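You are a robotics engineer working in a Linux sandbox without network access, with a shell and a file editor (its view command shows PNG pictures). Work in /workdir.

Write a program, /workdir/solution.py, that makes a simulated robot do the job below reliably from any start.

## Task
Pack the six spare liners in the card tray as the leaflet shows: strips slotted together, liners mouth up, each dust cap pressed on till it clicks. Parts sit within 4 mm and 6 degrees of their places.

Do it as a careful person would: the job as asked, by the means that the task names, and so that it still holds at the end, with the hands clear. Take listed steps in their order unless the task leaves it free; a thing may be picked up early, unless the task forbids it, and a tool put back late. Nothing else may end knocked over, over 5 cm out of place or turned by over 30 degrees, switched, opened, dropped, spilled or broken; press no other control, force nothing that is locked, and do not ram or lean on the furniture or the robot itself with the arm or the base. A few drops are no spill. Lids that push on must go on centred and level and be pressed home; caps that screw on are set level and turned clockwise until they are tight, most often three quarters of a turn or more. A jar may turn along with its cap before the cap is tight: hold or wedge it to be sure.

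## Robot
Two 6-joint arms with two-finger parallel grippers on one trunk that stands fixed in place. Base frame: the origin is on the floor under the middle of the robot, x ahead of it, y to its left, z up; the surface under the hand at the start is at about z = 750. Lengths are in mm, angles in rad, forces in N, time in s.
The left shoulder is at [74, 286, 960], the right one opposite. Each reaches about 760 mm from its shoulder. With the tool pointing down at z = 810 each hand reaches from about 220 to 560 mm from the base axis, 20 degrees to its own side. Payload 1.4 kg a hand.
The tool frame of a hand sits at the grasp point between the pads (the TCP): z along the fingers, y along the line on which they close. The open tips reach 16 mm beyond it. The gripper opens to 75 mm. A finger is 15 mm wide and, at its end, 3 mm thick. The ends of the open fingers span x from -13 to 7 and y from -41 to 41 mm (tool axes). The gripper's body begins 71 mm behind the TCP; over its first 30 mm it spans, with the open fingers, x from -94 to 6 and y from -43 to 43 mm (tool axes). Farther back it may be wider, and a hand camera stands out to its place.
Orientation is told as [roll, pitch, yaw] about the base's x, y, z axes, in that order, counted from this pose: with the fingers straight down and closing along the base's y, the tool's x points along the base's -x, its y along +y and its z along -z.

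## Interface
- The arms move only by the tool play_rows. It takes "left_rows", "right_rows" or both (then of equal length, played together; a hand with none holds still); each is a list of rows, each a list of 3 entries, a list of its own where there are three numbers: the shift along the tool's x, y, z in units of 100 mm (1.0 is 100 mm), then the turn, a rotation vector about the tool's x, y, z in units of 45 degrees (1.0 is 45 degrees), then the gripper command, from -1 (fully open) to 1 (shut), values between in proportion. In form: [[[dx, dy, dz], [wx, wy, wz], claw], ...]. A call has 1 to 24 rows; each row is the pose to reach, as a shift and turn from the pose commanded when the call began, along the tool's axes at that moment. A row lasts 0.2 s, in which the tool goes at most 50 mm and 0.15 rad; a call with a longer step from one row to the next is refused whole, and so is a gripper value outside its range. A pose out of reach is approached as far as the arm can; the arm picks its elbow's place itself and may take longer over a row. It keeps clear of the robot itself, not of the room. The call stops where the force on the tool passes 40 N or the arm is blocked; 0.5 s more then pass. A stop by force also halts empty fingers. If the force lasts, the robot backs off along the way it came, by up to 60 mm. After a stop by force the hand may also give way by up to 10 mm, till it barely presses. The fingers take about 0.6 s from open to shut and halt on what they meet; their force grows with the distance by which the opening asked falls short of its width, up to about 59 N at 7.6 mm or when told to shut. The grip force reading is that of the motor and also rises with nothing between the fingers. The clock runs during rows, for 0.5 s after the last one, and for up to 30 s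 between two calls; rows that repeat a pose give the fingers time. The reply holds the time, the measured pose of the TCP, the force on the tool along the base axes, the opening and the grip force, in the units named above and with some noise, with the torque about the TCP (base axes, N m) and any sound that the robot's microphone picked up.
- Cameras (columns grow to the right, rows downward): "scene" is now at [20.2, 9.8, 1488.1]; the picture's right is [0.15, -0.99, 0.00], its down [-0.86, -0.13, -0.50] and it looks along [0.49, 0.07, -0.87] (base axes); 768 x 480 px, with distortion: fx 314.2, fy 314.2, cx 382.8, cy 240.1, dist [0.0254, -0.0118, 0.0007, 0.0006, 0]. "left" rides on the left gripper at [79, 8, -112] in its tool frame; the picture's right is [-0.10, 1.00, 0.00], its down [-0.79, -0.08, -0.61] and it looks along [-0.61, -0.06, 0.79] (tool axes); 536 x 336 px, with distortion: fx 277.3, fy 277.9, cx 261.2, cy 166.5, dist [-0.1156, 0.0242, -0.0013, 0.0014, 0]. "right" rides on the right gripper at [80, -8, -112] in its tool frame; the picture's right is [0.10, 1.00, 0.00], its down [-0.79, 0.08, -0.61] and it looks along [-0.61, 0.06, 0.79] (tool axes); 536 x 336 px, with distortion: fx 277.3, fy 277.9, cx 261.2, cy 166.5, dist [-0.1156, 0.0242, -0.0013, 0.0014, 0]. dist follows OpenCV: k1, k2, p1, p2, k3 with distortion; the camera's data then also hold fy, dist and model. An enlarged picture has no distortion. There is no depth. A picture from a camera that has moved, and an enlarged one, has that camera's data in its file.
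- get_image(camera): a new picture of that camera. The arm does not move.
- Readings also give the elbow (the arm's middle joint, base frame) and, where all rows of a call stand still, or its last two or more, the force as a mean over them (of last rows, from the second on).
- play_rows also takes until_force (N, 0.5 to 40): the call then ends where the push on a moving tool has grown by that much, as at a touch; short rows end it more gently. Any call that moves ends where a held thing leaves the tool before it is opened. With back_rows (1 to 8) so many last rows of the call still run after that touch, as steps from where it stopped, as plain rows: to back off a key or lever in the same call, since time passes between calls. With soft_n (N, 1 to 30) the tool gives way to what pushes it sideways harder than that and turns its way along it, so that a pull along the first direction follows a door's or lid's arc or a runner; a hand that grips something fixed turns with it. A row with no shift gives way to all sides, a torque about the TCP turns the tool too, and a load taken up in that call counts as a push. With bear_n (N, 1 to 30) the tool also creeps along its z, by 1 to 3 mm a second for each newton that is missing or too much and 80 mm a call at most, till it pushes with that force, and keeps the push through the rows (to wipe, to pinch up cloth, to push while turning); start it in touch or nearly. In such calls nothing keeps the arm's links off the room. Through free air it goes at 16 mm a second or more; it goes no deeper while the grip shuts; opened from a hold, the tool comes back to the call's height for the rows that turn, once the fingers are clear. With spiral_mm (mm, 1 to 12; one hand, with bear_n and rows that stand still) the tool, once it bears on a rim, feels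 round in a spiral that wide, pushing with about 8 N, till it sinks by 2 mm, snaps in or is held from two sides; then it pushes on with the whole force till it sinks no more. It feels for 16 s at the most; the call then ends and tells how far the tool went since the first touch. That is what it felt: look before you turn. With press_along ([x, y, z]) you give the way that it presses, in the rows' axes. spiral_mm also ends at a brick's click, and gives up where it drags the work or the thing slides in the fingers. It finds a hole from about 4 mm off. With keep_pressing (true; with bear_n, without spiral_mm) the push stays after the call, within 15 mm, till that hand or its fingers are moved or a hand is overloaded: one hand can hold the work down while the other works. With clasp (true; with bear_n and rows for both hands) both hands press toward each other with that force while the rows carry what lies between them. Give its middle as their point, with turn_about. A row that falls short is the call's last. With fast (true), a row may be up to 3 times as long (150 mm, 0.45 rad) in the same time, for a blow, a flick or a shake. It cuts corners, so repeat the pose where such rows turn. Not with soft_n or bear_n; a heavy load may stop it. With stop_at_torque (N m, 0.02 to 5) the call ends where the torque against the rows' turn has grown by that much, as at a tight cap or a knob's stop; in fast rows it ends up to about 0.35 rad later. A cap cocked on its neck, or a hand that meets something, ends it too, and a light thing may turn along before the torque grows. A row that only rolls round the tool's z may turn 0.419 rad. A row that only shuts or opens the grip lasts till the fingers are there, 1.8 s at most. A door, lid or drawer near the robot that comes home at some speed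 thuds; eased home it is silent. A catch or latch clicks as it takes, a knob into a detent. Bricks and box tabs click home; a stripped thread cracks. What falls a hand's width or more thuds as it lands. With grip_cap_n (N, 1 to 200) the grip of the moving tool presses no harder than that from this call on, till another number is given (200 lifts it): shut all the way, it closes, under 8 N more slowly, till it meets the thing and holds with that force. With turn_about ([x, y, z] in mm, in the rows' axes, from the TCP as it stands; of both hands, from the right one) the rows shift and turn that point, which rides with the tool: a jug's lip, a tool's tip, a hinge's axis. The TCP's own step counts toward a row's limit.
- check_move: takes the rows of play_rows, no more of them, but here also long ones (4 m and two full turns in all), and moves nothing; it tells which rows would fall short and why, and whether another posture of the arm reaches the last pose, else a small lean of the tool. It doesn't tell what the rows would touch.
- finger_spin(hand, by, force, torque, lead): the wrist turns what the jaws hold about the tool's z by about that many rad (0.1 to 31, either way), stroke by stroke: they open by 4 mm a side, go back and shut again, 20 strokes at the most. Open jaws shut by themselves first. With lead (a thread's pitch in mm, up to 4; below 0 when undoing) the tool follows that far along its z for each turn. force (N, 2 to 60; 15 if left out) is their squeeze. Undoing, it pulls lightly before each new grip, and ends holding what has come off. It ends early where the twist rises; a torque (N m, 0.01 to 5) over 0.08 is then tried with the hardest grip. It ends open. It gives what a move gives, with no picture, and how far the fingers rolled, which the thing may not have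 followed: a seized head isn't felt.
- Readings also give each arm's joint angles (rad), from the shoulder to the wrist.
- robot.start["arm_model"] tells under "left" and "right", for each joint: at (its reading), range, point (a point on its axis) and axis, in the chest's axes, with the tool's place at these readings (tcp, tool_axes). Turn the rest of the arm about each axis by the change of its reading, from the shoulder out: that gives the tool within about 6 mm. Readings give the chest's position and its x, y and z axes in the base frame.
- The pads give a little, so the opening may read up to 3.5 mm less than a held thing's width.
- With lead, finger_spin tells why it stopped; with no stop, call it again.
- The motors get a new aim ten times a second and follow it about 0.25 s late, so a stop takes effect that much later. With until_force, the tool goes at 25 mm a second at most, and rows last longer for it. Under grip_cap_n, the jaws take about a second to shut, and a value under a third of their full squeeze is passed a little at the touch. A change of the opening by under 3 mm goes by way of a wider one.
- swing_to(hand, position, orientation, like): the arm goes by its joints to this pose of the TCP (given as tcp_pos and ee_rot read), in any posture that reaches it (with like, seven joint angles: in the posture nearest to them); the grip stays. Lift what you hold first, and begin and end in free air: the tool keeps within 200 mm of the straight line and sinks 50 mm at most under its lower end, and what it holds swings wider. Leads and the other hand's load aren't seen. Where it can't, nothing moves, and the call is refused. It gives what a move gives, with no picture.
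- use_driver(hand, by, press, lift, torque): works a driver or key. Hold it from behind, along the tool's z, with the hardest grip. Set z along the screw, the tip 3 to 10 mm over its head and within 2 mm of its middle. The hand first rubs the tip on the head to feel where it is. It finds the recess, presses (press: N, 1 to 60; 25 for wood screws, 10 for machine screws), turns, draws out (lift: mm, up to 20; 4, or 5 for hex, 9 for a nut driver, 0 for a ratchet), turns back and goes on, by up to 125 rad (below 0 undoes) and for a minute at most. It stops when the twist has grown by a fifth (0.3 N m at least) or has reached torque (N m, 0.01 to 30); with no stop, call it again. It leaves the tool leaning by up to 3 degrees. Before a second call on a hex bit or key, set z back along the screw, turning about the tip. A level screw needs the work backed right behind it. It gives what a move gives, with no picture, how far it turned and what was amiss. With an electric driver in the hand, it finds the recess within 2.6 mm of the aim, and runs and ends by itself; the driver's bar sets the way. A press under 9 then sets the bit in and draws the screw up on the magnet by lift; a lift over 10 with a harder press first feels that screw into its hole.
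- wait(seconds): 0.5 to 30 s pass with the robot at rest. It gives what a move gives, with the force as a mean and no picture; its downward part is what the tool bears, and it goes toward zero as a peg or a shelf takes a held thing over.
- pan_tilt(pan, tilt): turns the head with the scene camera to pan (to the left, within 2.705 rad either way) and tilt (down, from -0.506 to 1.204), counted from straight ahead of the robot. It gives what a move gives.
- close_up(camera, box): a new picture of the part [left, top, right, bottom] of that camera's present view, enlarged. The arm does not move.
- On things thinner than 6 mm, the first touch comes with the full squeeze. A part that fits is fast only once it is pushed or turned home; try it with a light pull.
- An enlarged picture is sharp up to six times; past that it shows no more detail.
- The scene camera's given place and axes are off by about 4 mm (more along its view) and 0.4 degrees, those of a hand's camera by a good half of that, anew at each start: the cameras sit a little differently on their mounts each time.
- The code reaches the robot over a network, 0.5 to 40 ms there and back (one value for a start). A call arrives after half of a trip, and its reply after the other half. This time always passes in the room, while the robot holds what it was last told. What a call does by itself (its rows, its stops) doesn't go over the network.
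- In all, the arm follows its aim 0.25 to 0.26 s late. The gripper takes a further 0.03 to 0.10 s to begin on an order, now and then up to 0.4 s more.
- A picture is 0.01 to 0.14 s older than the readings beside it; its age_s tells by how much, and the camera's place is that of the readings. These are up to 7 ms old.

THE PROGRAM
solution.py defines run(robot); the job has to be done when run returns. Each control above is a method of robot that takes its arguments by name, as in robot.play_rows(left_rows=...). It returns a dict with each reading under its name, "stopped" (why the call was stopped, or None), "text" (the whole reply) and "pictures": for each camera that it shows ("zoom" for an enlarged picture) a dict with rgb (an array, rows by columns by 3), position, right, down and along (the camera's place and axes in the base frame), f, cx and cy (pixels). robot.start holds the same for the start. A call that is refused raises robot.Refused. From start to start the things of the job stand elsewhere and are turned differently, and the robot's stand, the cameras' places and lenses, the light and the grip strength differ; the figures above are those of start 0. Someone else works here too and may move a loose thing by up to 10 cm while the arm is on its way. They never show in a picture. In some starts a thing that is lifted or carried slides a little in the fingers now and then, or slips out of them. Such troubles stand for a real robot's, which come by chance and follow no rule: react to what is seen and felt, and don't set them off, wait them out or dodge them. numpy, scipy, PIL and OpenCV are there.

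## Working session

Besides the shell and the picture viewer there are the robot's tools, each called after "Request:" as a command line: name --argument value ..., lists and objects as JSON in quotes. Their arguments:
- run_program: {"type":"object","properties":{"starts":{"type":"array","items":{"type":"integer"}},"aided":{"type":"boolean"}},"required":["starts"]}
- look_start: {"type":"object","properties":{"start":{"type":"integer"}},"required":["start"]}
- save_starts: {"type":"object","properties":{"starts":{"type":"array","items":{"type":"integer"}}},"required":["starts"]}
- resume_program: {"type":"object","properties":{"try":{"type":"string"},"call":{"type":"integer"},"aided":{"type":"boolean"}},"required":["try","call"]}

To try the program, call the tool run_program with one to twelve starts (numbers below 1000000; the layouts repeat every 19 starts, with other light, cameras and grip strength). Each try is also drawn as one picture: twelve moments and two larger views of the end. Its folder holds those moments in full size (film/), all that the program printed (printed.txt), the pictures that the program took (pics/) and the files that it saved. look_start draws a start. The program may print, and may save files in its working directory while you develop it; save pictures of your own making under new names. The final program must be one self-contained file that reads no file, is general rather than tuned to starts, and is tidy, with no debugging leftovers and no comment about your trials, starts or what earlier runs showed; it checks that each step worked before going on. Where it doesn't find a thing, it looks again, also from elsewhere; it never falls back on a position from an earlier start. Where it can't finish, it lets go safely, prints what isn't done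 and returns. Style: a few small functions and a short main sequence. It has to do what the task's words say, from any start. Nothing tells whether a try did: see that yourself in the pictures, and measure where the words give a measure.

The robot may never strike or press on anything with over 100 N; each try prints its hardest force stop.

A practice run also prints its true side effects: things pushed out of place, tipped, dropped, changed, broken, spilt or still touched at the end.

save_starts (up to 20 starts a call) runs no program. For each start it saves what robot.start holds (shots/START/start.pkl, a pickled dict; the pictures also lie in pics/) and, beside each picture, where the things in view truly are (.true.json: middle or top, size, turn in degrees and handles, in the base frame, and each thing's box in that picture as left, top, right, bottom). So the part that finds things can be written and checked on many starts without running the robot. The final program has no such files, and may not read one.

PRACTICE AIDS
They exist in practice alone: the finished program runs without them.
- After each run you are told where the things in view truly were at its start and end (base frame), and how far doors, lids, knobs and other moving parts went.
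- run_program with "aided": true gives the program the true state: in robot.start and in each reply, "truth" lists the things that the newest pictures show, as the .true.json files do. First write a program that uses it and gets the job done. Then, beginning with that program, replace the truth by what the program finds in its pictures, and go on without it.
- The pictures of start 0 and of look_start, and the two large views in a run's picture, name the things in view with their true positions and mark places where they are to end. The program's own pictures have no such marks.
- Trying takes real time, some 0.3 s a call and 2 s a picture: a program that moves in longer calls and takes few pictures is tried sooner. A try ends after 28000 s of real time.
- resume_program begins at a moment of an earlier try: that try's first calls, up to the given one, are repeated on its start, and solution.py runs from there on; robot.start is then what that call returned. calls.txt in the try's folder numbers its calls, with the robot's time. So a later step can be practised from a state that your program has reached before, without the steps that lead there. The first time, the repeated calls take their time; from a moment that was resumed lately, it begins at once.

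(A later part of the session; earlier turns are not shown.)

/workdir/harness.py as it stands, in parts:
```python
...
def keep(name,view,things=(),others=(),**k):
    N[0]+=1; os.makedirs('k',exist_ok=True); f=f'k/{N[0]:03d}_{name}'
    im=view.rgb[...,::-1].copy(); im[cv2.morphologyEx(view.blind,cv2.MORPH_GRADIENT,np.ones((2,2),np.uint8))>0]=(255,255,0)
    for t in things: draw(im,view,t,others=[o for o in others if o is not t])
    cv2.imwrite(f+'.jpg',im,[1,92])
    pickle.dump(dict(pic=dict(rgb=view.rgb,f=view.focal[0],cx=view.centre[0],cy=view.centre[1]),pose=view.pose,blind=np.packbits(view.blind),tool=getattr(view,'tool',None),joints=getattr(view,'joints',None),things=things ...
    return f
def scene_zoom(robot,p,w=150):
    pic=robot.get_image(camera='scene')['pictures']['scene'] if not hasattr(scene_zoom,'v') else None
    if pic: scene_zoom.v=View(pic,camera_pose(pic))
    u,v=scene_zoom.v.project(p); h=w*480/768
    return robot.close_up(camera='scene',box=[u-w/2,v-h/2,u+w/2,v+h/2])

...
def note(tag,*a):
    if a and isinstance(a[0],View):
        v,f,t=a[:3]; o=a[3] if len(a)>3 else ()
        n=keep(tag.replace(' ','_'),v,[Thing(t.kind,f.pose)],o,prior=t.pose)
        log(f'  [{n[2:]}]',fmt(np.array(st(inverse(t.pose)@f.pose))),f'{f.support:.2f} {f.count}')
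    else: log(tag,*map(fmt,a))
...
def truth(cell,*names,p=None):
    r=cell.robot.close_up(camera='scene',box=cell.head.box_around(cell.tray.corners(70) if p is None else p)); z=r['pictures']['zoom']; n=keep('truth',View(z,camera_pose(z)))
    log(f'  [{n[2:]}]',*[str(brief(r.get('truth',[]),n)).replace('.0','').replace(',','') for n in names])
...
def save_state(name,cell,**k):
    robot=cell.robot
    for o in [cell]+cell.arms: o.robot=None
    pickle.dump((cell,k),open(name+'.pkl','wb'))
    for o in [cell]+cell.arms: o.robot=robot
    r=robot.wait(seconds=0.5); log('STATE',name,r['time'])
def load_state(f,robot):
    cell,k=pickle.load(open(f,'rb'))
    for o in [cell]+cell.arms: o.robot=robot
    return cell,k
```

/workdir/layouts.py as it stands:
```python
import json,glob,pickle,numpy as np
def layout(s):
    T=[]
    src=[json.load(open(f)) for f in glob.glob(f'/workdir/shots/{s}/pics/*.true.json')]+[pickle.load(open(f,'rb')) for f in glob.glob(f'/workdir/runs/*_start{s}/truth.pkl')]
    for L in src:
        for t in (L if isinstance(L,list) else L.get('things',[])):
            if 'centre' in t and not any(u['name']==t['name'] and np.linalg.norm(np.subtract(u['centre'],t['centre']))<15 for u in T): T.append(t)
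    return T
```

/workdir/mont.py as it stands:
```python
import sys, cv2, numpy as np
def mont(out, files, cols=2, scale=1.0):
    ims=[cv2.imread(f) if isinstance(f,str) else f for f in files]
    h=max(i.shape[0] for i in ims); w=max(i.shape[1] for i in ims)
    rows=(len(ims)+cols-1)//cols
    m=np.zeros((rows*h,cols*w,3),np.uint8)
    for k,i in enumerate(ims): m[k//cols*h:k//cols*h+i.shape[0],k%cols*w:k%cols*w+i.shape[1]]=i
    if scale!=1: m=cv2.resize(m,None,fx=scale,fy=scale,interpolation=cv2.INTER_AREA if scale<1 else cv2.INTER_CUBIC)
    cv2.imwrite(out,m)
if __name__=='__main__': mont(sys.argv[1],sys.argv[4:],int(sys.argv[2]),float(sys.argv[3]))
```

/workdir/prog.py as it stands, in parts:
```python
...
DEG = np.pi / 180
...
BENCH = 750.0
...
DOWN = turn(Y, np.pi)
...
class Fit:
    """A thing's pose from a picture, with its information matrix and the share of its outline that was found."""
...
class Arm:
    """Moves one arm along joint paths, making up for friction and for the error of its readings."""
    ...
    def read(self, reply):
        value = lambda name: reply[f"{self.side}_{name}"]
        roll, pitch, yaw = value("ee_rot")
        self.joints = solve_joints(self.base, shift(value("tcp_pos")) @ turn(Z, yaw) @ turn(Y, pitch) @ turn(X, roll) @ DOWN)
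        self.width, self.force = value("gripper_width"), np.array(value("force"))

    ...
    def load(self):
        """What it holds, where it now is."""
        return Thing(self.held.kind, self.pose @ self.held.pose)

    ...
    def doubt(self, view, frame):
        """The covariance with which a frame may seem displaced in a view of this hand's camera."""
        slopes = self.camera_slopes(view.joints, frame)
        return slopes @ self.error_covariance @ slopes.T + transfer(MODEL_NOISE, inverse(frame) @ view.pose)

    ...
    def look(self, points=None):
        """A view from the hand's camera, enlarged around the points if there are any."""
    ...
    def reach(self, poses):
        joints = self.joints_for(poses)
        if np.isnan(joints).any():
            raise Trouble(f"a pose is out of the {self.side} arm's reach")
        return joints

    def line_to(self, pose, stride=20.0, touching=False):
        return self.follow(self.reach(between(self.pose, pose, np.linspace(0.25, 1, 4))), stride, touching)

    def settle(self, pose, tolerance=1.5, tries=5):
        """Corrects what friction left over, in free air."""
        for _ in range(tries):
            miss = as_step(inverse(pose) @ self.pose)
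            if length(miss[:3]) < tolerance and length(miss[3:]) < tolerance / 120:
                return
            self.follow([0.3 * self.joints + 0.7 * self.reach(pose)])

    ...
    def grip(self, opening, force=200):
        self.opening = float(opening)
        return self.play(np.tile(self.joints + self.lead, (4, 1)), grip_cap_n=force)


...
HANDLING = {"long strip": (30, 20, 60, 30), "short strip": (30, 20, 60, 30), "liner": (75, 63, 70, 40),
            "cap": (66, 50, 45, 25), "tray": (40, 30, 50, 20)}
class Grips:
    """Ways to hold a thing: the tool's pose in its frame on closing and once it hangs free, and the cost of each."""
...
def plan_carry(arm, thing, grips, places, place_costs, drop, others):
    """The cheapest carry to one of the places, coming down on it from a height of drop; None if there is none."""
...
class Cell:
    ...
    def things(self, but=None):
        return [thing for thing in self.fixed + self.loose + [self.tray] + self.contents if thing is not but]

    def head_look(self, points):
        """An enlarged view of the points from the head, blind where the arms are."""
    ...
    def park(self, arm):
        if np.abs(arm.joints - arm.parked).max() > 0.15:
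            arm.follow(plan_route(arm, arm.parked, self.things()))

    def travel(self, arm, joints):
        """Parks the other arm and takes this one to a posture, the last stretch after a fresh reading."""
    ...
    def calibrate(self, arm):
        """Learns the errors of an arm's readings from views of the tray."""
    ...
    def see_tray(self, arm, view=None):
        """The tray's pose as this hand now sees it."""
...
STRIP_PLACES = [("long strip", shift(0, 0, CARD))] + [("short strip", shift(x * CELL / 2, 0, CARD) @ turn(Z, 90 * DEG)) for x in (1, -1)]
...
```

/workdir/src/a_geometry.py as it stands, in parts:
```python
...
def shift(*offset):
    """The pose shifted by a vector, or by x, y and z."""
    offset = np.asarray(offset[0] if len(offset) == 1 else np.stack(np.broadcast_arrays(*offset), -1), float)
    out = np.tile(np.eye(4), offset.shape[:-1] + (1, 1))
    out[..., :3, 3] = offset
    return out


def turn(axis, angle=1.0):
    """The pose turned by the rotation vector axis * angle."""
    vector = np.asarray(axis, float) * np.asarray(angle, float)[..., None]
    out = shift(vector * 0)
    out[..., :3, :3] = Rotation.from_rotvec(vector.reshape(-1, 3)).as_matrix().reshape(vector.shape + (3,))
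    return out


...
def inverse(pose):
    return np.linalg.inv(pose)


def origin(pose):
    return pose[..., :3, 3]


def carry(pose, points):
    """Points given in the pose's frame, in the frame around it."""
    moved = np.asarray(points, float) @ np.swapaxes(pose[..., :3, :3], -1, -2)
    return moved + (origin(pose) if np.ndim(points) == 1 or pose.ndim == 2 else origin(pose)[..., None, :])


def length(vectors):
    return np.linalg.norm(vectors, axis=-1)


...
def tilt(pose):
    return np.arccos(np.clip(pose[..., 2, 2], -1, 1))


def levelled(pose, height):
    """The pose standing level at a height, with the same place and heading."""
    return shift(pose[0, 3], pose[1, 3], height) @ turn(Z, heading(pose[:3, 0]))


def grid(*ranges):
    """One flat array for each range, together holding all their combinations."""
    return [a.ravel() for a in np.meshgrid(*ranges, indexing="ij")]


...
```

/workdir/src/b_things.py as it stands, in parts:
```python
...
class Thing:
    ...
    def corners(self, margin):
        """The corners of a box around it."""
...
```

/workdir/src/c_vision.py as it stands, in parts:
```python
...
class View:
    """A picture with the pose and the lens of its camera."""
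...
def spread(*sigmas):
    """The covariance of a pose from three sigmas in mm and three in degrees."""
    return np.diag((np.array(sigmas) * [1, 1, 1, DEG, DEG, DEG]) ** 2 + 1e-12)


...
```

View /workdir/start0/pics/000_scene.png

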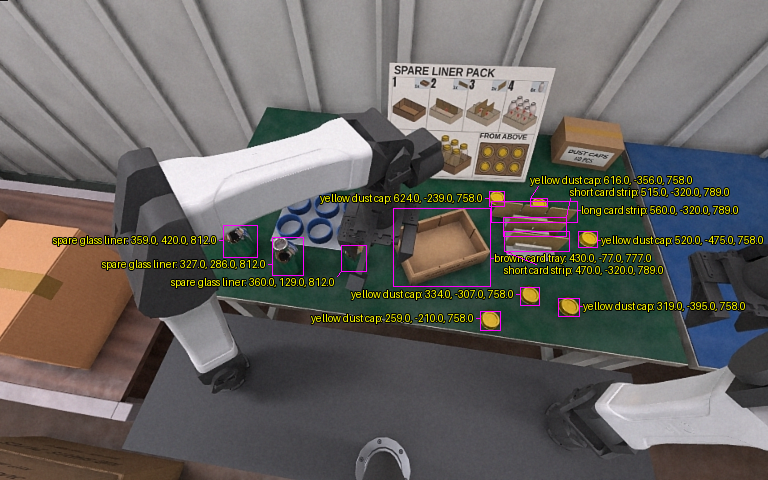

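```bash
cd /workdir && cat > t.py <<'E'
from layouts import *
for s in range(19):
    T=layout(s)
    g=lambda n:[t for t in T if n in t['name']]
    f=lambda L:' '.join(f"({t['centre'][0]:.0f},{t['centre'][1]:.0f}"+(f",T{t['tilt']:.0f}" if t.get('tilt',0)>8 else '')+(",R" if 'liner' in t['name'] and t['foot_top_z'][0]>754 else '')+")" for t in L)
    tr=g('tray')[0]
    print(s,'tray',f([tr]),tr['yaw'],'long',f(g('long card')),'L',f(g('glass liner')),'C',f(g('yellow dust cap')))
print(set(t['name'] for s in range(19) for t in layout(s)))
E
python3 t.py
```

```text
0 tray (430,-77) -62.0 long (560,-320) L (683,171) (544,430) (360,129) (618,257) (359,420) (327,286) C (520,-475) (616,-356) (624,-239) (319,-395) (334,-307) (259,-210)
1 tray (491,127) -94.0 long (610,-170) L (334,475) (350,207) (625,174) (481,581) (681,335) (383,329) C (556,-36) (350,115) (438,-349) (617,94) (332,-188) (351,-62)
2 tray (544,88) -100.0 long (610,-170) L (337,311) (633,370) (368,141) (532,546) (367,413) (375,225,T90) C (352,0) (368,-231) (363,-74) (506,-284) (688,-217) (305,-152)
3 tray (446,33) -89.0 long (560,-220) L (290,510) (291,37) (302,342) (318,224) (698,388) (586,70) C (267,-46) (447,-374) (333,-240) (594,-74) (307,-124) (316,-307)
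4 tray (511,54) 7.0 long (660,-120) L (399,220) (394,302) (534,358,R) (717,403) (654,239) (431,389) C (703,87) (451,-90) (469,-309) (522,186) (425,-155) (546,-247)
5 tray (457,80) 79.0 long (560,-220) L (328,435) (301,162) (279,77) (296,247) (625,369) (630,248,T48) C (407,-108) (392,-353) (274,-243) (540,-389) (338,-107) (351,-231)
6 tray (412,41) -155.0 long (560,-270) L (306,250) (434,290,R) (338,390) (526,495) (693,351) (599,14) C (350,-266) (324,-110) (307,-361) (342,-194) (519,-149) (702,-223)
7 tray (445,60) -90.0 long (560,-220) L (632,429) (470,532) (309,179) (313,297) (574,104) (624,149,T90) C (414,-101) (276,-204) (362,-215) (308,-93) (305,85) (365,-364)
8 tray (410,13) 90.0 long (610,-220) L (353,362) (565,89) (423,167) (382,273) (401,508) (720,402) C (433,-138) (529,-103) (435,-403) (548,-13) (712,-196) (325,-200)
9 tray (371,138) 90.0 long (510,-170) L (264,376) (246,163) (641,453) (466,390,R) (466,308,R) (365,618) C (325,-156) (467,-15) (348,-38) (534,102) (323,-278) (557,25)
10 tray (383,145) -178.0 long (560,-120) L (386,609) (289,367) (432,250,T41) (585,508) (322,493) (550,216,T90) C (334,277) (372,-22) (441,-4) (529,83) (349,-163) (343,-259)
11 tray (477,127) -2.0 long (560,-170) L (315,305) (434,390,R) (514,590) (609,526) (309,192) (638,325,T59) C (490,-20) (322,-256) (310,84) (289,-103) (424,-33) (653,-194)
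12 tray (479,26) 82.0 long (610,-270) L (363,362) (661,121) (311,91) (598,472) (356,197) (700,255,T90) C (549,-157) (330,-209) (440,-205) (324,-41) (464,-453) (502,-386)
13 tray (322,21) 174.0 long (510,-220) L (281,164) (485,542) (292,312) (553,312) (592,438) (506,115) C (267,-301) (480,-78) (386,-113) (350,-415) (343,-328) (229,-209)
14 tray (453,74) -174.0 long (610,-120) L (439,212) (354,314) (383,441) (531,219) (632,543) (714,427) C (613,134) (328,-90) (545,-236) (739,-128) (370,-176) (449,-225)
15 tray (445,110) -90.0 long (560,-170) L (441,617) (608,251) (301,268,T90) (677,507) (320,406) (698,392) C (421,-64) (319,-181) (315,-30) (357,-294) (573,19) (271,158)
16 tray (439,-92) 2.0 long (560,-320) L (603,73) (454,408) (304,185) (621,354) (317,338) (455,36) C (481,-463) (331,-210) (267,-177) (305,64) (291,-69) (347,-498)
17 tray (493,74) -15.0 long (560,-220) L (312,150) (322,328) (609,487) (641,387) (504,564,T90) (516,258,R) C (348,-276) (394,-58) (282,68) (378,-376) (635,-112) (473,-77)
18 tray (516,82) -135.0 long (610,-220) L (529,546) (678,458) (484,258,R) (357,416,T90) (338,182) (344,344) C (305,-165) (406,-142) (523,-80) (327,-31) (364,-245) (353,65)
{'spare glass liner', 'long card strip', 'leaflet', 'small red jug', 'yellow dust cap', 'short card strip', 'brown card tray'}
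```

```bash
cd /workdir && tail -3 runs/019_start3/calls.txt | cut -c1-150 && tail -4 runs/019_start3/log.txt && cat > solution.py <<'E'
import sys; sys.path.insert(0,'/workdir')
from harness import *
SPINS=np.arange(-180,180,15)*DEG
def grips_at(h,d):
    spin,pitch=grid(SPINS,np.arange(-60,1,5)*DEG)
    return Grips(shift(0,0,h)@turn(Z,spin)@turn(Y,pitch)@DOWN@shift(0,0,-d),(pitch+.3)**2)
def run(robot):
    cell,_=load_state('/workdir/runs/019_start3/s2.pkl',robot); L,R=cell.arms
    R.read(robot.start); R.lead*=0; R.opening=20
    cell.loose=[t for t in cell.loose if 'strip' not in t.kind]; cell.packed=[Thing(k,p) for k,p in STRIP_PLACES]
    cell.see_tray(R); R.grip(75)
    cells=[shift(x*65,y*32.5,3) for x in (-1,0,1) for y in (-1,1)]
    cells.sort(key=lambda c:-length(origin(cell.tray.pose@c)-L.base))
    liners=sorted([t for t in cell.loose if t.kind=='liner'],key=lambda t:-length(origin(t.pose)-L.base))
    arm=L
    for n,(c,t,(h,d,F)) in enumerate(zip(cells,liners,[(120,6,15),(120,6,200),(76,6,15),(76,6,200),(120,6,5),(120,6,25)])):
        HANDLING['liner']=(75,63 if h<100 else 45,60,40)
        plan=plan_carry(arm,t,grips_at(h,d),cell.tray.pose@c@turn(Z,SPINS),0,110,cell.things(but=t))
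        if not plan: note('NOPLAN',n); continue
        note('PLAN',n,h,F,origin(t.pose),plan.cost,plan.holding[:3,2])
        arm.opening=75
        cell.travel(arm,arm.reach(t.pose@plan.closing@shift(0,0,-60)))
        v=arm.look(); f=Fit(v,t,arm.doubt(v,t.pose)+spread(3,3,.5,.1,.1,.1)); note('lip',v,f,t)
        pose=t.pose; grasp=pose@plan.closing
        arm.line_to(grasp@shift(0,0,-10),10); arm.line_to(grasp,3); arm.settle(grasp,2)
        r=arm.grip(0,F); note('grip',arm.width,r['left_finger_force'],r['text'][-120:] if 'ound' in r['text'] else '')
        arm.held=Thing('liner',inverse(plan.holding)); cell.loose.remove(t)
        arm.line_to(shift(0,0,45)@grasp,10); note('lift',arm.width,carry(arm.load.pose,62.5*Z),arm.force); truth(cell,'glass',p=arm.load.corners(10))
        cell.travel(arm,arm.reach(shift(0,0,90)@plan.place@plan.holding))
        place=inverse(cell.tray.pose)@plan.place
        try: P=cell.see_tray(arm)@place
        except Trouble as e: note('T',e); P=plan.place
        note('over',arm.width,carry(arm.load.pose,62.5*Z),tilt(arm.load.pose)/DEG); truth(cell,'glass',p=arm.load.corners(10))
        arm.line_to(shift(0,0,70)@P@plan.holding,6); arm.settle(shift(0,0,70)@P@plan.holding,2)
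        arm.line_to(shift(0,0,-2)@P@plan.holding,6,True); note('down',origin(arm.load.pose-P),arm.force)
        arm.grip(HANDLING['liner'][1]); arm.held=None; arm.line_to(arm.pose@shift(0,0,-60),10); cell.packed.append(Thing('liner',c))
    cell.park(L); truth(cell,'glass','tray'); save_state('liners',cell)
E
```

```text
216 372.6 s close_up
217 374.5 s play_rows
218 376.2 s play_rows
down [-0.9 1.6 20.5 0.4 0.5 -0.1] [-4.7 -5.3 -2.1]
  [091_tray] [0.7 0.1 0.7 -0.4 -0.4 -0.3] 0.97 130
down [0.1 0.9 0.6 0.2 0.2 -0.1] [2.0 1.9 6.0]
  [092_truth] [([441 -28 787] 180 0) ([441 38 787] 180 0)] [([441 5 777] -90 0)]
```

Request:
resume_program --try "019_start3" --call 218 --aided true

```text
start 3: the program ran to its end; ended at 586 s after 107 calls; force stops 0; side effects: none; picture: runs/020_start3/film.png
truly, at the start (base frame, mm): brown card tray middle [446.0, 33.0, 777.0], turned -89.0 degrees; long card strip middle [560.0, -220.0, 789.0], turned -90.0 degrees; short card strip middle [470.0, -220.0, 789.0], turned -90.0 degrees; short card strip middle [515.0, -220.0, 789.0], turned -90.0 degrees; spare glass liner middle [290.0, 510.0, 812.0], turned 161.0 degrees; spare glass liner middle [291.0, 37.0, 812.0], turned 177.0 degrees; spare glass liner middle [302.0, 342.0, 812.0], turned -174.0 degrees; spare glass liner middle [318.0, 224.0, 812.0], turned -145.0 degrees; spare glass liner middle [698.0, 388.0, 812.0], turned -136.0 degrees; spare glass liner middle [586.0, 70.0, 812.0], turned -116.0 degrees; yellow dust cap middle [267.0, -46.0, 758.0], turned -11.0 degrees; yellow dust cap middle [447.0, -374.0, 758.0], turned 19.0 degrees; yellow dust cap middle [333.0, -240.0, 758.0], turned -100.0 degrees; yellow dust cap middle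 [594.0, -74.0, 758.0], turned -48.0 degrees; yellow dust cap middle [307.0, -124.0, 758.0], turned 64.0 degrees; yellow dust cap middle [316.0, -307.0, 758.0], turned -159.0 degrees
truly, at the end (base frame, mm): brown card tray middle [451.0, -4.0, 777.0], turned -89.0 degrees; long card strip middle [451.0, -4.0, 787.0], turned -89.0 degrees; short card strip middle [451.0, -36.0, 787.0], turned -179.0 degrees; short card strip middle [451.0, 29.0, 787.0], turned -179.0 degrees; spare glass liner middle [484.0, 62.0, 816.0], turned -2.0 degrees; spare glass liner middle [418.0, -69.0, 816.0], turned -152.0 degrees; spare glass liner middle [416.0, 62.0, 816.0], turned 119.0 degrees; spare glass liner middle [421.0, -4.0, 818.0], turned 118.0 degrees; spare glass liner middle [698.0, 388.0, 812.0], turned -136.0 degrees; spare glass liner middle [586.0, 70.0, 812.0], turned -116.0 degrees; yellow dust cap middle [267.0, -46.0, 758.0], turned -11.0 degrees; yellow dust cap middle [447.0, -374.0, 758.0], turned 19.0 degrees; yellow dust cap middle [333.0, -240.0, 758.0], turned -100.0 degrees; yellow dust cap middle [594.0, -74.0, 758.0], turned -48.0 degrees; yellow dust cap middle [307.0, -124.0, 758.0], turned 64.0 degrees; yellow dust cap middle [316.0, -307.0, 758.0], turned -159.0 degrees
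```

```bash
cd /workdir && cut -c1-220 runs/020_start3/log.txt; python3 mont.py v/a.png 4 0.6 runs/020_start3/k/*lip.jpg runs/020_start3/k/*tray.jpg
```

```text
  [001_tray] [7.6 -6.5 2.0 -0.5 -0.3 -2.5] 0.82 170
PLAN 0 120 15 [698.0 388.0 750.0] 0.33 [-0.7 0.4 -0.6]
  [002_lip] [5.0 -11.7 -34.4 -3.4 -2.3 -0.2] 0.86 62
grip 0.00 0.10 
lift 0.00 [697.9 387.4 851.1] [-0.2 -0.1 -0.8]
  [003_truth] [([290 510 812] 161 0) ([291 37 812] 177 0) ([302 342 812] -174 0) ([318 224 812] -145 0) ([698 388 812] -136 0) ([586 70 812] -116 0)]
  [004_tray] [0.0 0.0 0.0 0.0 0.0 0.0] 0.00 0
  [005_tray] [0.0 0.0 0.0 0.0 0.0 0.0] 0.00 0
T the tray is not where it was
over 0.00 [473.1 -62.9 907.9] 0.15
  [006_truth] [([290 510 812] 161 0) ([291 37 812] 177 0) ([302 342 812] -174 0) ([318 224 812] -145 0) ([698 388 812] -136 0) ([586 70 812] -116 0)]
down [-0.7 -0.1 -1.0] [0.9 -0.4 1.7]
PLAN 1 120 200 [586.0 70.0 750.0] 0.10 [0.0 0.6 -0.8]
  [007_lip] [5.2 -15.9 -24.3 -2.2 -1.2 0.1] 0.97 70
grip 0.00 42.80 
lift 0.00 [585.7 69.5 856.7] [-1.3 0.8 -0.1]
  [008_truth] [([290 510 812] 161 0) ([291 37 812] 177 0) ([302 342 812] -174 0) ([318 224 812] -145 0) ([698 388 812] -136 0) ([586 70 812] -116 0)]
  [009_tray] [1.5 -6.9 -14.7 -1.2 0.6 -0.8] 0.75 45
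over 0.00 [469.9 3.0 904.5] 0.11
  [010_truth] [([290 510 812] 161 0) ([291 37 812] 177 0) ([302 342 812] -174 0) ([318 224 812] -145 0) ([698 388 812] -136 0) ([586 70 812] -116 0)]
down [-1.0 0.6 0.6] [-0.2 -0.1 0.5]
PLAN 2 76 15 [291.0 37.0 750.0] 0.85 [-0.3 0.6 -0.8]
  [011_lip] [6.3 13.2 -1.6 -0.1 0.4 -2.1] 0.86 62
grip 55.70 15.90 
lift 55.70 [286.8 41.4 851.4] [-0.2 0.1 -2.7]
  [012_truth] [([290 510 812] 161 0) ([301 43 852] -168 3) ([302 342 812] -174 0) ([318 224 812] -145 0) ([698 388 812] -136 0) ([586 70 812] -116 0)]
  [013_tray] [-0.3 -0.2 -0.2 -0.1 -0.1 0.4] 0.25 3
  [014_tray] [0.5 0.4 0.7 0.1 -0.0 -0.8] 0.15 2
T the tray is not where it was
over 55.70 [399.0 -63.2 906.2] 0.07
  [015_truth] [([290 510 812] 161 0) ([414 -62 923] -151 3) ([302 342 812] -174 0) ([318 224 812] -145 0) ([698 388 812] -136 0) ([586 70 812] -116 0)]
down [1.0 -1.5 -1.3] [0.0 -0.7 -0.5]
PLAN 3 76 200 [290.0 510.0 750.0] 0.91 [0.5 -0.5 -0.8]
  [016_lip] [16.4 3.2 -13.3 -0.0 -1.9 1.1] 0.93 67
grip 54.00 56.70 
lift 54.00 [289.1 508.0 854.4] [-1.0 -0.3 -3.2]
  [017_truth] [([297 515 854] 159 1) ([418 -69 816] -152 0) ([302 342 812] -174 0) ([318 224 812] -145 0) ([698 388 812] -136 0) ([586 70 812] -116 0)]
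  [018_tray] [16.3 7.0 -17.8 -0.9 0.4 0.8] 0.00 0
  [019_tray] [16.4 7.0 -17.6 -1.2 0.4 0.5] 0.00 0
T the tray is not where it was
over 54.00 [467.0 66.7 905.8] 0.13
  [020_truth] [([483 65 911] -1 2) ([418 -69 816] -152 0) ([302 342 812] -174 0) ([318 224 812] -145 0) ([698 388 812] -136 0) ([586 70 812] -116 0)]
down [-1.6 -0.3 -3.1] [-0.1 -0.1 0.0]
PLAN 4 120 5 [318.0 224.0 750.0] 0.00 [-0.3 -0.1 -0.9]
  [021_lip] [-16.0 4.2 12.4 2.0 1.4 1.3] 0.92 66
grip 32.60 4.10 
lift 32.60 [316.4 224.2 855.3] [-0.3 0.4 -2.9]
  [022_truth] [([484 62 816] -2 0) ([418 -69 816] -152 0) ([302 342 812] -174 0) ([319 224 859] -145 1) ([698 388 812] -136 0) ([586 70 812] -116 0)]
  [023_tray] [-0.9 5.2 3.1 0.8 -0.2 1.3] 0.85 23
  [024_tray] [11.4 7.5 -13.1 -0.2 0.3 1.4] 0.93 25
T the tray is not where it was
over 32.60 [399.2 3.2 906.6] 0.22
  [025_truth] [([484 62 816] -2 0) ([418 -69 816] -152 0) ([302 342 812] -174 0) ([401 19 924] 120 1) ([698 388 812] -136 0) ([586 70 812] -116 0)]
down [38.9 -41.5 28.7] [0.8 -3.7 5.9]
PLAN 5 120 25 [302.0 342.0 750.0] 0.00 [-0.1 -0.2 -1.0]
  [026_lip] [8.7 -3.3 -6.3 -0.9 -0.9 -0.1] 1.00 72
grip 33.60 22.20 
lift 33.60 [300.3 342.1 854.8] [0.8 -0.1 -2.5]
  [027_truth] [([484 62 816] -2 0) ([418 -70 816] -152 0) ([303 340 857] -174 3) ([421 -3 818] 118 8) ([698 388 812] -136 0) ([586 70 812] -116 0)]
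  [028_tray] [-11.0 67.9 20.8 5.4 -1.4 6.4] 0.46 34
  [029_tray] [13.1 5.9 -17.9 -0.9 0.3 1.6] 0.61 14
T the tray is not where it was
over 33.60 [403.2 68.8 906.1] 0.67
  [030_truth] [([484 62 816] -2 0) ([418 -70 816] -152 0) ([406 80 922] 120 4) ([421 -3 818] 118 8) ([698 388 812] -136 0) ([586 70 812] -116 0)]
down [14.3 -12.9 3.5] [1.4 -1.1 0.7]
  [031_truth] [([484 62 816] -2 0) ([418 -69 816] -152 0) ([416 62 816] 119 0) ([421 -4 818] 118 8) ([698 388 812] -136 0) ([586 70 812] -116 0)] [([451 -4 777] -89 0)]
STATE liners 586.1
```

View /workdir/v/a.png

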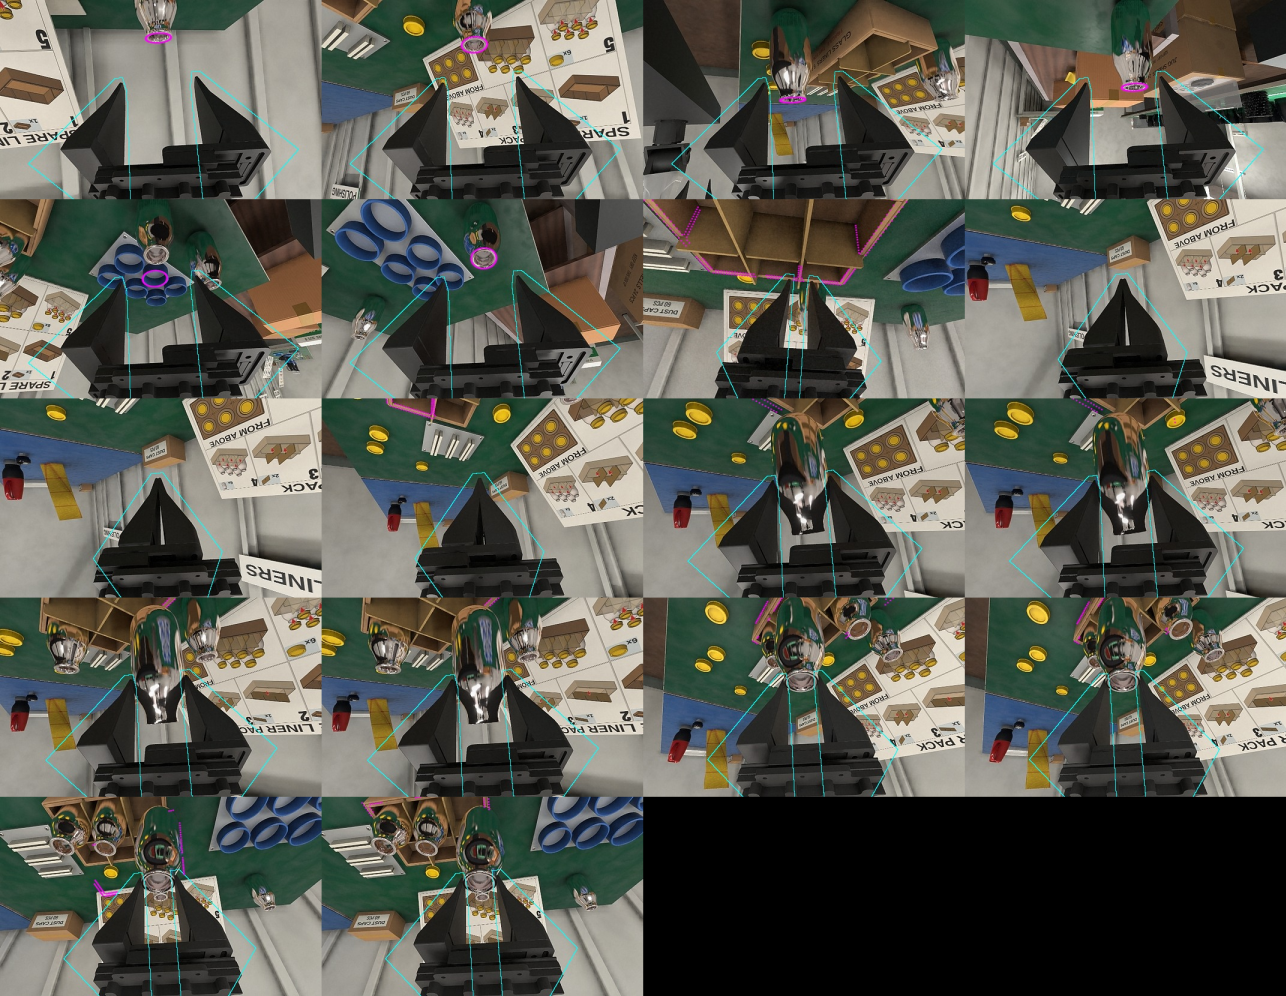

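```bash
cd /workdir && cat >> harness.py <<'E'
_play=Arm.play
def play(self,commands,**o):
    r=_play(self,commands,**o)
    with open('plays.pkl','ab') as f: pickle.dump(dict(side=self.side,t=r['time'],q=self.joints,lead=self.lead,F=self.force,T=r[self.side+'_ft_torque'],w=self.width,o=o,stopped=r['stopped'],text=r['text']),f)
    return r
Arm.play=play
def extra(r):
    return ' | '.join(l for l in r['text'].split('\n') if not any(l.startswith(k) for k in ('time','left_','right_','chest','head')))[:300]
def head_tray(cell):
    v=cell.head_look(cell.tray.corners(25)); o=cell.things(but=cell.tray)+[a.load for a in cell.arms if a.held]
    f=Fit(v,cell.tray,spread(6,6,.1,.05,.05,3),o); note('headtray',v,f,cell.tray,o); cell.tray.pose=levelled(f.pose,BENCH)
E
cat >> dev.py <<'E'
def plays(d):
    out=[]
    with open(d+'/plays.pkl','rb') as f:
        while True:
            try: out.append(pickle.load(f))
            except EOFError: return out
def kept(f):
    d=pickle.load(open(f,'rb')); v=View(d['pic'],d['pose']); v.blind=np.unpackbits(d['blind'])[:v.blind.size].reshape(v.blind.shape); v.tool,v.joints=d['tool'],d['joints']; return v,d
E
cat > solution.py <<'E'
import sys; sys.path.insert(0,'/workdir')
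from harness import *
SPINS=np.arange(-180,180,15)*DEG
def grips_at(h,d):
    spin,pitch=grid(SPINS,np.arange(-60,1,5)*DEG)
    return Grips(shift(0,0,h)@turn(Z,spin)@turn(Y,pitch)@DOWN@shift(0,0,-d),(pitch+.3)**2)
def run(robot):
    cell,_=load_state('/workdir/runs/019_start3/s2.pkl',robot); L,R=cell.arms
    R.read(robot.start); R.lead*=0; R.opening=20
    cell.loose=[t for t in cell.loose if 'strip' not in t.kind]; cell.packed=[Thing(k,p) for k,p in STRIP_PLACES]
    cell.see_tray(R); R.grip(75); cell.park(R); head_tray(cell); cell.calibrate(L)
    cells=[shift(x*65,y*32.5,3) for x in (-1,0,1) for y in (-1,1)]
    cells.sort(key=lambda c:-length(origin(cell.tray.pose@c)-L.base))
    liners=sorted([t for t in cell.loose if t.kind=='liner'],key=lambda t:-length(origin(t.pose)-L.base))
    arm=L
    def tl(p):
        r=scene_zoom(robot,p); T=[t for t in r['truth'] if 'glass' in t['name']]; t=min(T,key=lambda t:length(t['centre']-p)); return t['centre']-p,t['tilt']
    for n,(c,t,(h,d,F)) in enumerate(zip(cells,liners,[(120,6,15),(120,6,200),(120,6,8),(120,6,200),(120,6,4),(120,6,25)])):
        HANDLING['liner']=(75,63 if h<100 else 45,60,40)
        plan=plan_carry(arm,t,grips_at(h,d),cell.tray.pose@c@turn(Z,SPINS),0,90,cell.things(but=t))
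        if not plan: note('NOPLAN',n); continue
        note('PLAN',n,h,F,origin(t.pose),plan.cost,plan.holding[:3,2]); place=inverse(cell.tray.pose)@plan.place
        arm.opening=75
        cell.travel(arm,arm.reach(t.pose@plan.closing@shift(0,0,-60))); head_tray(cell)
        v=arm.look(t.corners(5)); f=Fit(v,t,arm.doubt(v,t.pose)+spread(3,3,.5,.1,.1,.1)); note('lip',v,f,t)
        pose=t.pose; grasp=pose@plan.closing
        arm.line_to(grasp@shift(0,0,-10),10); arm.line_to(grasp,3); arm.settle(grasp,2)
        r=arm.grip(0,F); note('grip',arm.width,r['left_finger_force'],extra(r))
        arm.held=Thing('liner',inverse(plan.holding)); cell.loose.remove(t)
        arm.line_to(shift(0,0,45)@grasp,10); note('lift',arm.width,*tl(carry(arm.load.pose,62.5*Z)),arm.force)
        P=cell.tray.pose@place
        cell.travel(arm,arm.reach(shift(0,0,90)@P@plan.holding))
        keep('held',arm.look(arm.load.corners(3)),[arm.load])
        arm.line_to(shift(0,0,72)@P@plan.holding,6); arm.settle(shift(0,0,72)@P@plan.holding,2)
        note('over',arm.width,*tl(carry(arm.load.pose,62.5*Z)))
        r=arm.line_to(shift(0,0,-2)@P@plan.holding,6,True); note('down',origin(arm.load.pose-P),arm.force,extra(r))
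        arm.grip(HANDLING['liner'][1]); arm.held=None; arm.line_to(arm.pose@shift(0,0,-60),10); cell.packed.append(Thing('liner',c))
    cell.park(L); head_tray(cell); truth(cell,'glass','tray'); save_state('liners',cell)
E
```

```text
(no output)
```

Request:
resume_program --try "019_start3" --call 218 --aided true

```text
start 3: the program crashed; ended at 518 s after 77 calls; force stops 0; side effects: lt liner is still touched; picture: runs/021_start3/film.png
truly, at the start (base frame, mm): brown card tray middle [446.0, 33.0, 777.0], turned -89.0 degrees; long card strip middle [560.0, -220.0, 789.0], turned -90.0 degrees; short card strip middle [470.0, -220.0, 789.0], turned -90.0 degrees; short card strip middle [515.0, -220.0, 789.0], turned -90.0 degrees; spare glass liner middle [290.0, 510.0, 812.0], turned 161.0 degrees; spare glass liner middle [291.0, 37.0, 812.0], turned 177.0 degrees; spare glass liner middle [302.0, 342.0, 812.0], turned -174.0 degrees; spare glass liner middle [318.0, 224.0, 812.0], turned -145.0 degrees; spare glass liner middle [698.0, 388.0, 812.0], turned -136.0 degrees; spare glass liner middle [586.0, 70.0, 812.0], turned -116.0 degrees; yellow dust cap middle [267.0, -46.0, 758.0], turned -11.0 degrees; yellow dust cap middle [447.0, -374.0, 758.0], turned 19.0 degrees; yellow dust cap middle [333.0, -240.0, 758.0], turned -100.0 degrees; yellow dust cap middle [594.0, -74.0, 758.0], turned -48.0 degrees; yellow dust cap middle [307.0, -124.0, 758.0], turned 64.0 degrees; yellow dust cap middle [316.0, -307.0, 758.0], turned -159.0 degrees
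truly, at the end (base frame, mm): brown card tray middle [437.0, 4.0, 777.0], turned -89.0 degrees; long card strip middle [437.0, 4.0, 787.0], turned -89.0 degrees; short card strip middle [438.0, -28.0, 787.0], turned -179.0 degrees; short card strip middle [436.0, 37.0, 787.0], turned -179.0 degrees; spare glass liner middle [291.0, 37.0, 813.0], turned 177.0 degrees; spare glass liner middle [302.0, 342.0, 812.0], turned -174.0 degrees; spare glass liner middle [318.0, 224.0, 812.0], turned -145.0 degrees; spare glass liner middle [473.0, -59.0, 816.0], turned 167.0 degrees; spare glass liner middle [470.0, 3.0, 818.0], turned -89.0 degrees; yellow dust cap middle [267.0, -46.0, 758.0], turned -11.0 degrees; yellow dust cap middle [447.0, -374.0, 758.0], turned 19.0 degrees; yellow dust cap middle [333.0, -240.0, 758.0], turned -100.0 degrees; yellow dust cap middle [594.0, -74.0, 758.0], turned -48.0 degrees; yellow dust cap middle [307.0, -124.0, 758.0], turned 64.0 degrees; yellow dust cap middle [316.0, -307.0, 758.0], turned -159.0 degrees
Traceback (most recent call last):
  File "solution.py", line 30, in run
    arm.line_to(shift(0,0,45)@grasp,10); note('lift',arm.width,*tl(carry(arm.load.pose,62.5*Z)),arm.force)
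    ~~~~~~~~~~~^^^^^^^^^^^^^^^^^^^^^^^^
  File "/workdir/prog.py", line 696, in line_to
    return self.follow(self.reach(between(self.pose, pose, np.linspace(0.25, 1, 4))), stride, touching)
           ~~~~~~~~~~~^^^^^^^^^^^^^^^^^^^^^^^^^^^^^^^^^^^^^^^^^^^^^^^^^^^^^^^^^^^^^^^^^^^^^^^^^^^^^^^^^
  File "/workdir/prog.py", line 687, in follow
    return self.drive(np.stack([np.interp(pace / pace[-1] * along[-1], along, column) for column in path.T], -1), touching)
           ~~~~~~~~~~^^^^^^^^^^^^^^^^^^^^^^^^^^^^^^^^^^^^^^^^^^^^^^^^^^^^^^^^^^^^^^^^^^^^^^^^^^^^^^^^^^^^^^^^^^^^^^^^^^^^^^
  File "/workdir/prog.py", line 675, in drive
    raise Trouble(f"the {self.side} arm was stopped: {reply['stopped']}")
prog.Trouble: the left arm was stopped: stopped in row 4 (left hand): the held thing left the tool; the commanded pose is now the measured one
```

```bash
cd /workdir && cut -c1-220 runs/021_start3/log.txt; tail -1 runs/021_start3/calls.txt; python3 mont.py v/a.png 4 0.6 runs/021_start3/k/*lip.jpg runs/021_start3/k/*held.jpg
```

```text
  [001_tray] [7.6 -6.2 2.0 -0.5 -0.3 -2.4] 0.79 165
  [002_headtray] [-1.7 0.7 0.0 0.0 0.0 -0.1] 0.92 291
  [003_cal] [11.7 -10.6 -20.5 -0.8 -1.0 -0.1] 0.83 170
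  [004_cal] [-4.0 2.6 5.2 1.3 0.4 1.1] 0.64 148
  [005_cal] [-0.1 -4.6 1.3 -0.5 -0.5 0.1] 0.80 165
  [006_cal] [-1.4 1.8 -1.7 0.6 0.1 0.6] 0.77 210
  [007_cal] [0.6 -3.5 0.5 -0.8 -0.0 -0.1] 0.72 143
  [008_cal] [-0.4 1.0 0.1 0.2 -0.3 0.4] 0.78 172
  [009_cal] [0.4 -0.0 0.9 0.1 -0.1 -0.0] 0.71 162
PLAN 0 120 15 [698.0 388.0 750.0] 0.29 [-0.6 0.4 -0.7]
  [010_headtray] [0.1 0.0 0.0 0.0 0.0 -0.0] 0.97 301
  [011_lip] [-6.6 -3.2 2.0 -0.0 0.2 0.1] 0.74 53
grip 37.00 10.60 left joints allow a turn about the tool's z of: [2.094, -1.92]
lift 33.60 [1.1 -1.8 -10.0] 1 [-5.6 -0.3 -3.1]
over 33.60 [3.0 -0.4 -10.1] 2
down [2.9 -4.1 10.2] [-1.2 0.3 3.2] left joints allow a turn about the tool's z of: [1.92, -2.094]
PLAN 1 120 200 [586.0 70.0 750.0] 0.10 [0.0 0.6 -0.8]
  [013_headtray] [0.4 0.9 0.0 0.0 0.0 -0.0] 0.91 249
  [014_lip] [-3.3 2.8 -0.0 -0.0 0.2 0.1] 0.83 60
grip 33.40 56.70 left joints allow a turn about the tool's z of: [2.094, -2.094]
lift 33.40 [-4.6 -0.1 -5.0] 3 [-0.8 0.4 -3.1]
over 33.40 [-5.1 -2.4 -4.2] 1
down [8.7 -2.0 4.6] [1.4 0.4 3.8] left joints allow a turn about the tool's z of: [2.793, -1.396]
PLAN 2 120 8 [291.0 37.0 750.0] 0.02 [-0.4 0.2 -0.9]
  [016_headtray] [0.2 -4.4 -0.0 -0.0 -0.0 1.1] 0.86 84
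  [017_lip] [0.1 1.3 3.6 0.3 0.4 -0.0] 0.99 71
grip 41.80 3.80 left joints allow a turn about the tool's z of: [2.443, -1.745]
295 518.3 s play_rows
```

View /workdir/v/a.png

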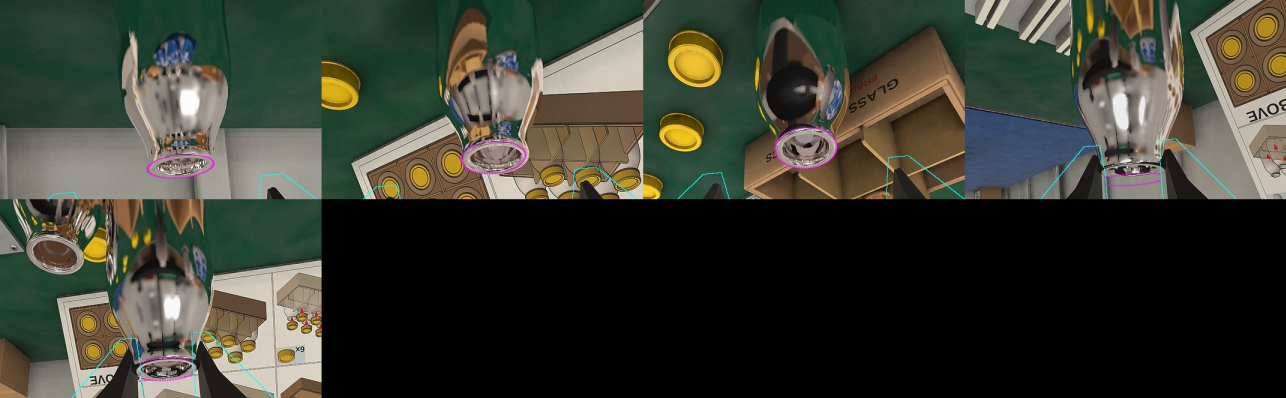

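```bash
cd /workdir && sed -i 's/\[(120,6,15),(120,6,200),(120,6,8),(120,6,200),(120,6,4),(120,6,25)\]/[(80,6,25),(80,6,200),(80,6,25),(80,6,200),(80,6,25),(80,6,25)]/' solution.py && sed -i "s/'time','left_','right_','chest','head'/'time','left','right','chest','head'/" harness.py
```

```text
(no output)
```

Request:
resume_program --try "019_start3" --call 218 --aided true

```text
start 3: the program ran to its end; ended at 643 s after 151 calls; force stops 0; side effects: none; picture: runs/022_start3/film.png
truly, at the start (base frame, mm): brown card tray middle [446.0, 33.0, 777.0], turned -89.0 degrees; long card strip middle [560.0, -220.0, 789.0], turned -90.0 degrees; short card strip middle [470.0, -220.0, 789.0], turned -90.0 degrees; short card strip middle [515.0, -220.0, 789.0], turned -90.0 degrees; spare glass liner middle [290.0, 510.0, 812.0], turned 161.0 degrees; spare glass liner middle [291.0, 37.0, 812.0], turned 177.0 degrees; spare glass liner middle [302.0, 342.0, 812.0], turned -174.0 degrees; spare glass liner middle [318.0, 224.0, 812.0], turned -145.0 degrees; spare glass liner middle [698.0, 388.0, 812.0], turned -136.0 degrees; spare glass liner middle [586.0, 70.0, 812.0], turned -116.0 degrees; yellow dust cap middle [267.0, -46.0, 758.0], turned -11.0 degrees; yellow dust cap middle [447.0, -374.0, 758.0], turned 19.0 degrees; yellow dust cap middle [333.0, -240.0, 758.0], turned -100.0 degrees; yellow dust cap middle [594.0, -74.0, 758.0], turned -48.0 degrees; yellow dust cap middle [307.0, -124.0, 758.0], turned 64.0 degrees; yellow dust cap middle [316.0, -307.0, 758.0], turned -159.0 degrees
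truly, at the end (base frame, mm): brown card tray middle [443.0, 4.0, 777.0], turned -90.0 degrees; long card strip middle [443.0, 4.0, 787.0], turned -90.0 degrees; short card strip middle [443.0, -28.0, 787.0], turned 180.0 degrees; short card strip middle [443.0, 36.0, 787.0], turned 180.0 degrees; spare glass liner middle [475.0, 66.0, 816.0], turned 3.0 degrees; spare glass liner middle [410.0, -61.0, 816.0], turned 165.0 degrees; spare glass liner middle [410.0, 71.0, 816.0], turned -150.0 degrees; spare glass liner middle [413.0, 2.0, 816.0], turned 120.0 degrees; spare glass liner middle [478.0, -62.0, 816.0], turned 165.0 degrees; spare glass liner middle [477.0, 3.0, 816.0], turned -120.0 degrees; yellow dust cap middle [267.0, -46.0, 758.0], turned -11.0 degrees; yellow dust cap middle [447.0, -374.0, 758.0], turned 19.0 degrees; yellow dust cap middle [333.0, -240.0, 758.0], turned -100.0 degrees; yellow dust cap middle [594.0, -74.0, 758.0], turned -48.0 degrees; yellow dust cap middle [307.0, -124.0, 758.0], turned 64.0 degrees; yellow dust cap middle [316.0, -307.0, 758.0], turned -159.0 degrees
```

```bash
cd /workdir && grep -v _cal runs/022_start3/log.txt | cut -c1-220 ; tail -1 runs/022_start3/calls.txt; python3 mont.py v/a.png 4 0.6 runs/022_start3/k/*lip.jpg runs/022_start3/k/*held.jpg
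```

```text
  [001_tray] [7.6 -6.5 2.0 -0.5 -0.3 -2.4] 0.80 168
  [002_headtray] [-1.8 1.0 0.0 0.0 0.0 -0.1] 0.90 283
PLAN 0 80 25 [698.0 388.0 750.0] 0.24 [-0.6 0.4 -0.7]
  [010_headtray] [0.0 -0.0 0.0 0.0 0.0 -0.0] 0.98 301
  [011_lip] [-5.9 -0.6 0.9 0.0 -0.0 0.0] 0.75 54
grip 56.40 21.30 
lift 56.40 [0.1 -3.7 -3.4] 3 [3.1 0.6 -1.7]
over 56.40 [3.2 -0.2 -1.7] 2
down [1.7 -2.3 3.7] [-0.7 0.2 2.4] 
PLAN 1 80 200 [586.0 70.0 750.0] 0.18 [0.1 0.5 -0.9]
  [013_headtray] [0.8 1.3 0.0 0.0 0.0 0.2] 0.98 268
  [014_lip] [-2.6 1.1 2.4 0.3 -0.1 0.0] 0.92 66
grip 55.40 56.70 
lift 55.40 [-0.1 0.5 0.1] 2 [-0.7 0.2 -2.2]
over 55.40 [0.7 0.3 1.5] 0
down [1.0 -1.3 0.6] [0.9 -1.1 0.8] 
PLAN 2 80 25 [291.0 37.0 750.0] 0.18 [-0.4 0.2 -0.9]
  [016_headtray] [0.0 0.0 0.0 0.0 0.0 -0.0] 0.91 123
  [017_lip] [-2.1 3.0 2.6 0.1 0.2 0.0] 0.90 65
grip 56.20 20.50 
lift 56.20 [-4.1 1.6 -3.3] 0 [-0.1 -0.2 -3.3]
over 56.20 [-3.3 1.4 -2.4] 1
down [3.8 -4.4 3.4] [0.3 -0.3 4.9] 
PLAN 3 80 200 [290.0 510.0 750.0] 0.18 [0.4 -0.4 -0.9]
  [019_headtray] [0.0 0.3 0.0 0.0 -0.0 0.1] 0.81 191
  [020_lip] [7.0 -8.3 2.7 -0.1 -0.0 -0.0] 0.92 66
grip 55.70 56.90 
lift 55.70 [-1.1 0.2 0.5] 1 [0.4 0.6 -2.0]
over 55.70 [7.4 -5.2 1.4] 0
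down [-2.9 2.3 -0.1] [-0.8 0.2 5.0] 
PLAN 4 80 25 [318.0 224.0 750.0] 0.17 [-0.5 -0.1 -0.9]
  [022_headtray] [0.3 0.6 0.0 -0.0 0.0 -0.2] 0.78 160
  [023_lip] [-1.7 -0.5 3.3 0.1 0.6 -0.1] 0.90 65
grip 56.40 21.50 
lift 56.40 [1.2 -0.3 2.0] 0 [0.1 0.2 -2.6]
over 56.40 [2.3 -2.1 3.3] 0
down [-0.5 -1.4 -1.3] [-0.4 1.0 1.1] 
PLAN 5 80 25 [302.0 342.0 750.0] 0.18 [-0.1 0.5 -0.9]
  [025_headtray] [-0.0 0.0 0.0 -0.0 0.0 -0.0] 0.78 155
  [026_lip] [0.9 -3.6 2.1 0.2 -0.0 0.0] 0.89 64
grip 55.20 21.40 
lift 55.20 [0.2 0.0 1.6] 2 [0.1 -1.0 -2.3]
over 55.20 [-1.8 3.7 2.0] 1
down [1.2 -2.1 -0.6] [0.2 0.4 1.4] 
  [028_headtray] [-0.1 0.2 0.0 -0.0 0.0 -0.1] 0.77 149
  [029_truth] [([475 66 816] 3 0) ([410 -61 816] 165 0) ([410 71 816] -150 0) ([413 2 816] 120 0) ([478 -62 816] 165 0) ([477 3 816] -120 0)] [([443 4 777] -90 0)]
STATE liners 643.2
369 643.2 s wait
```

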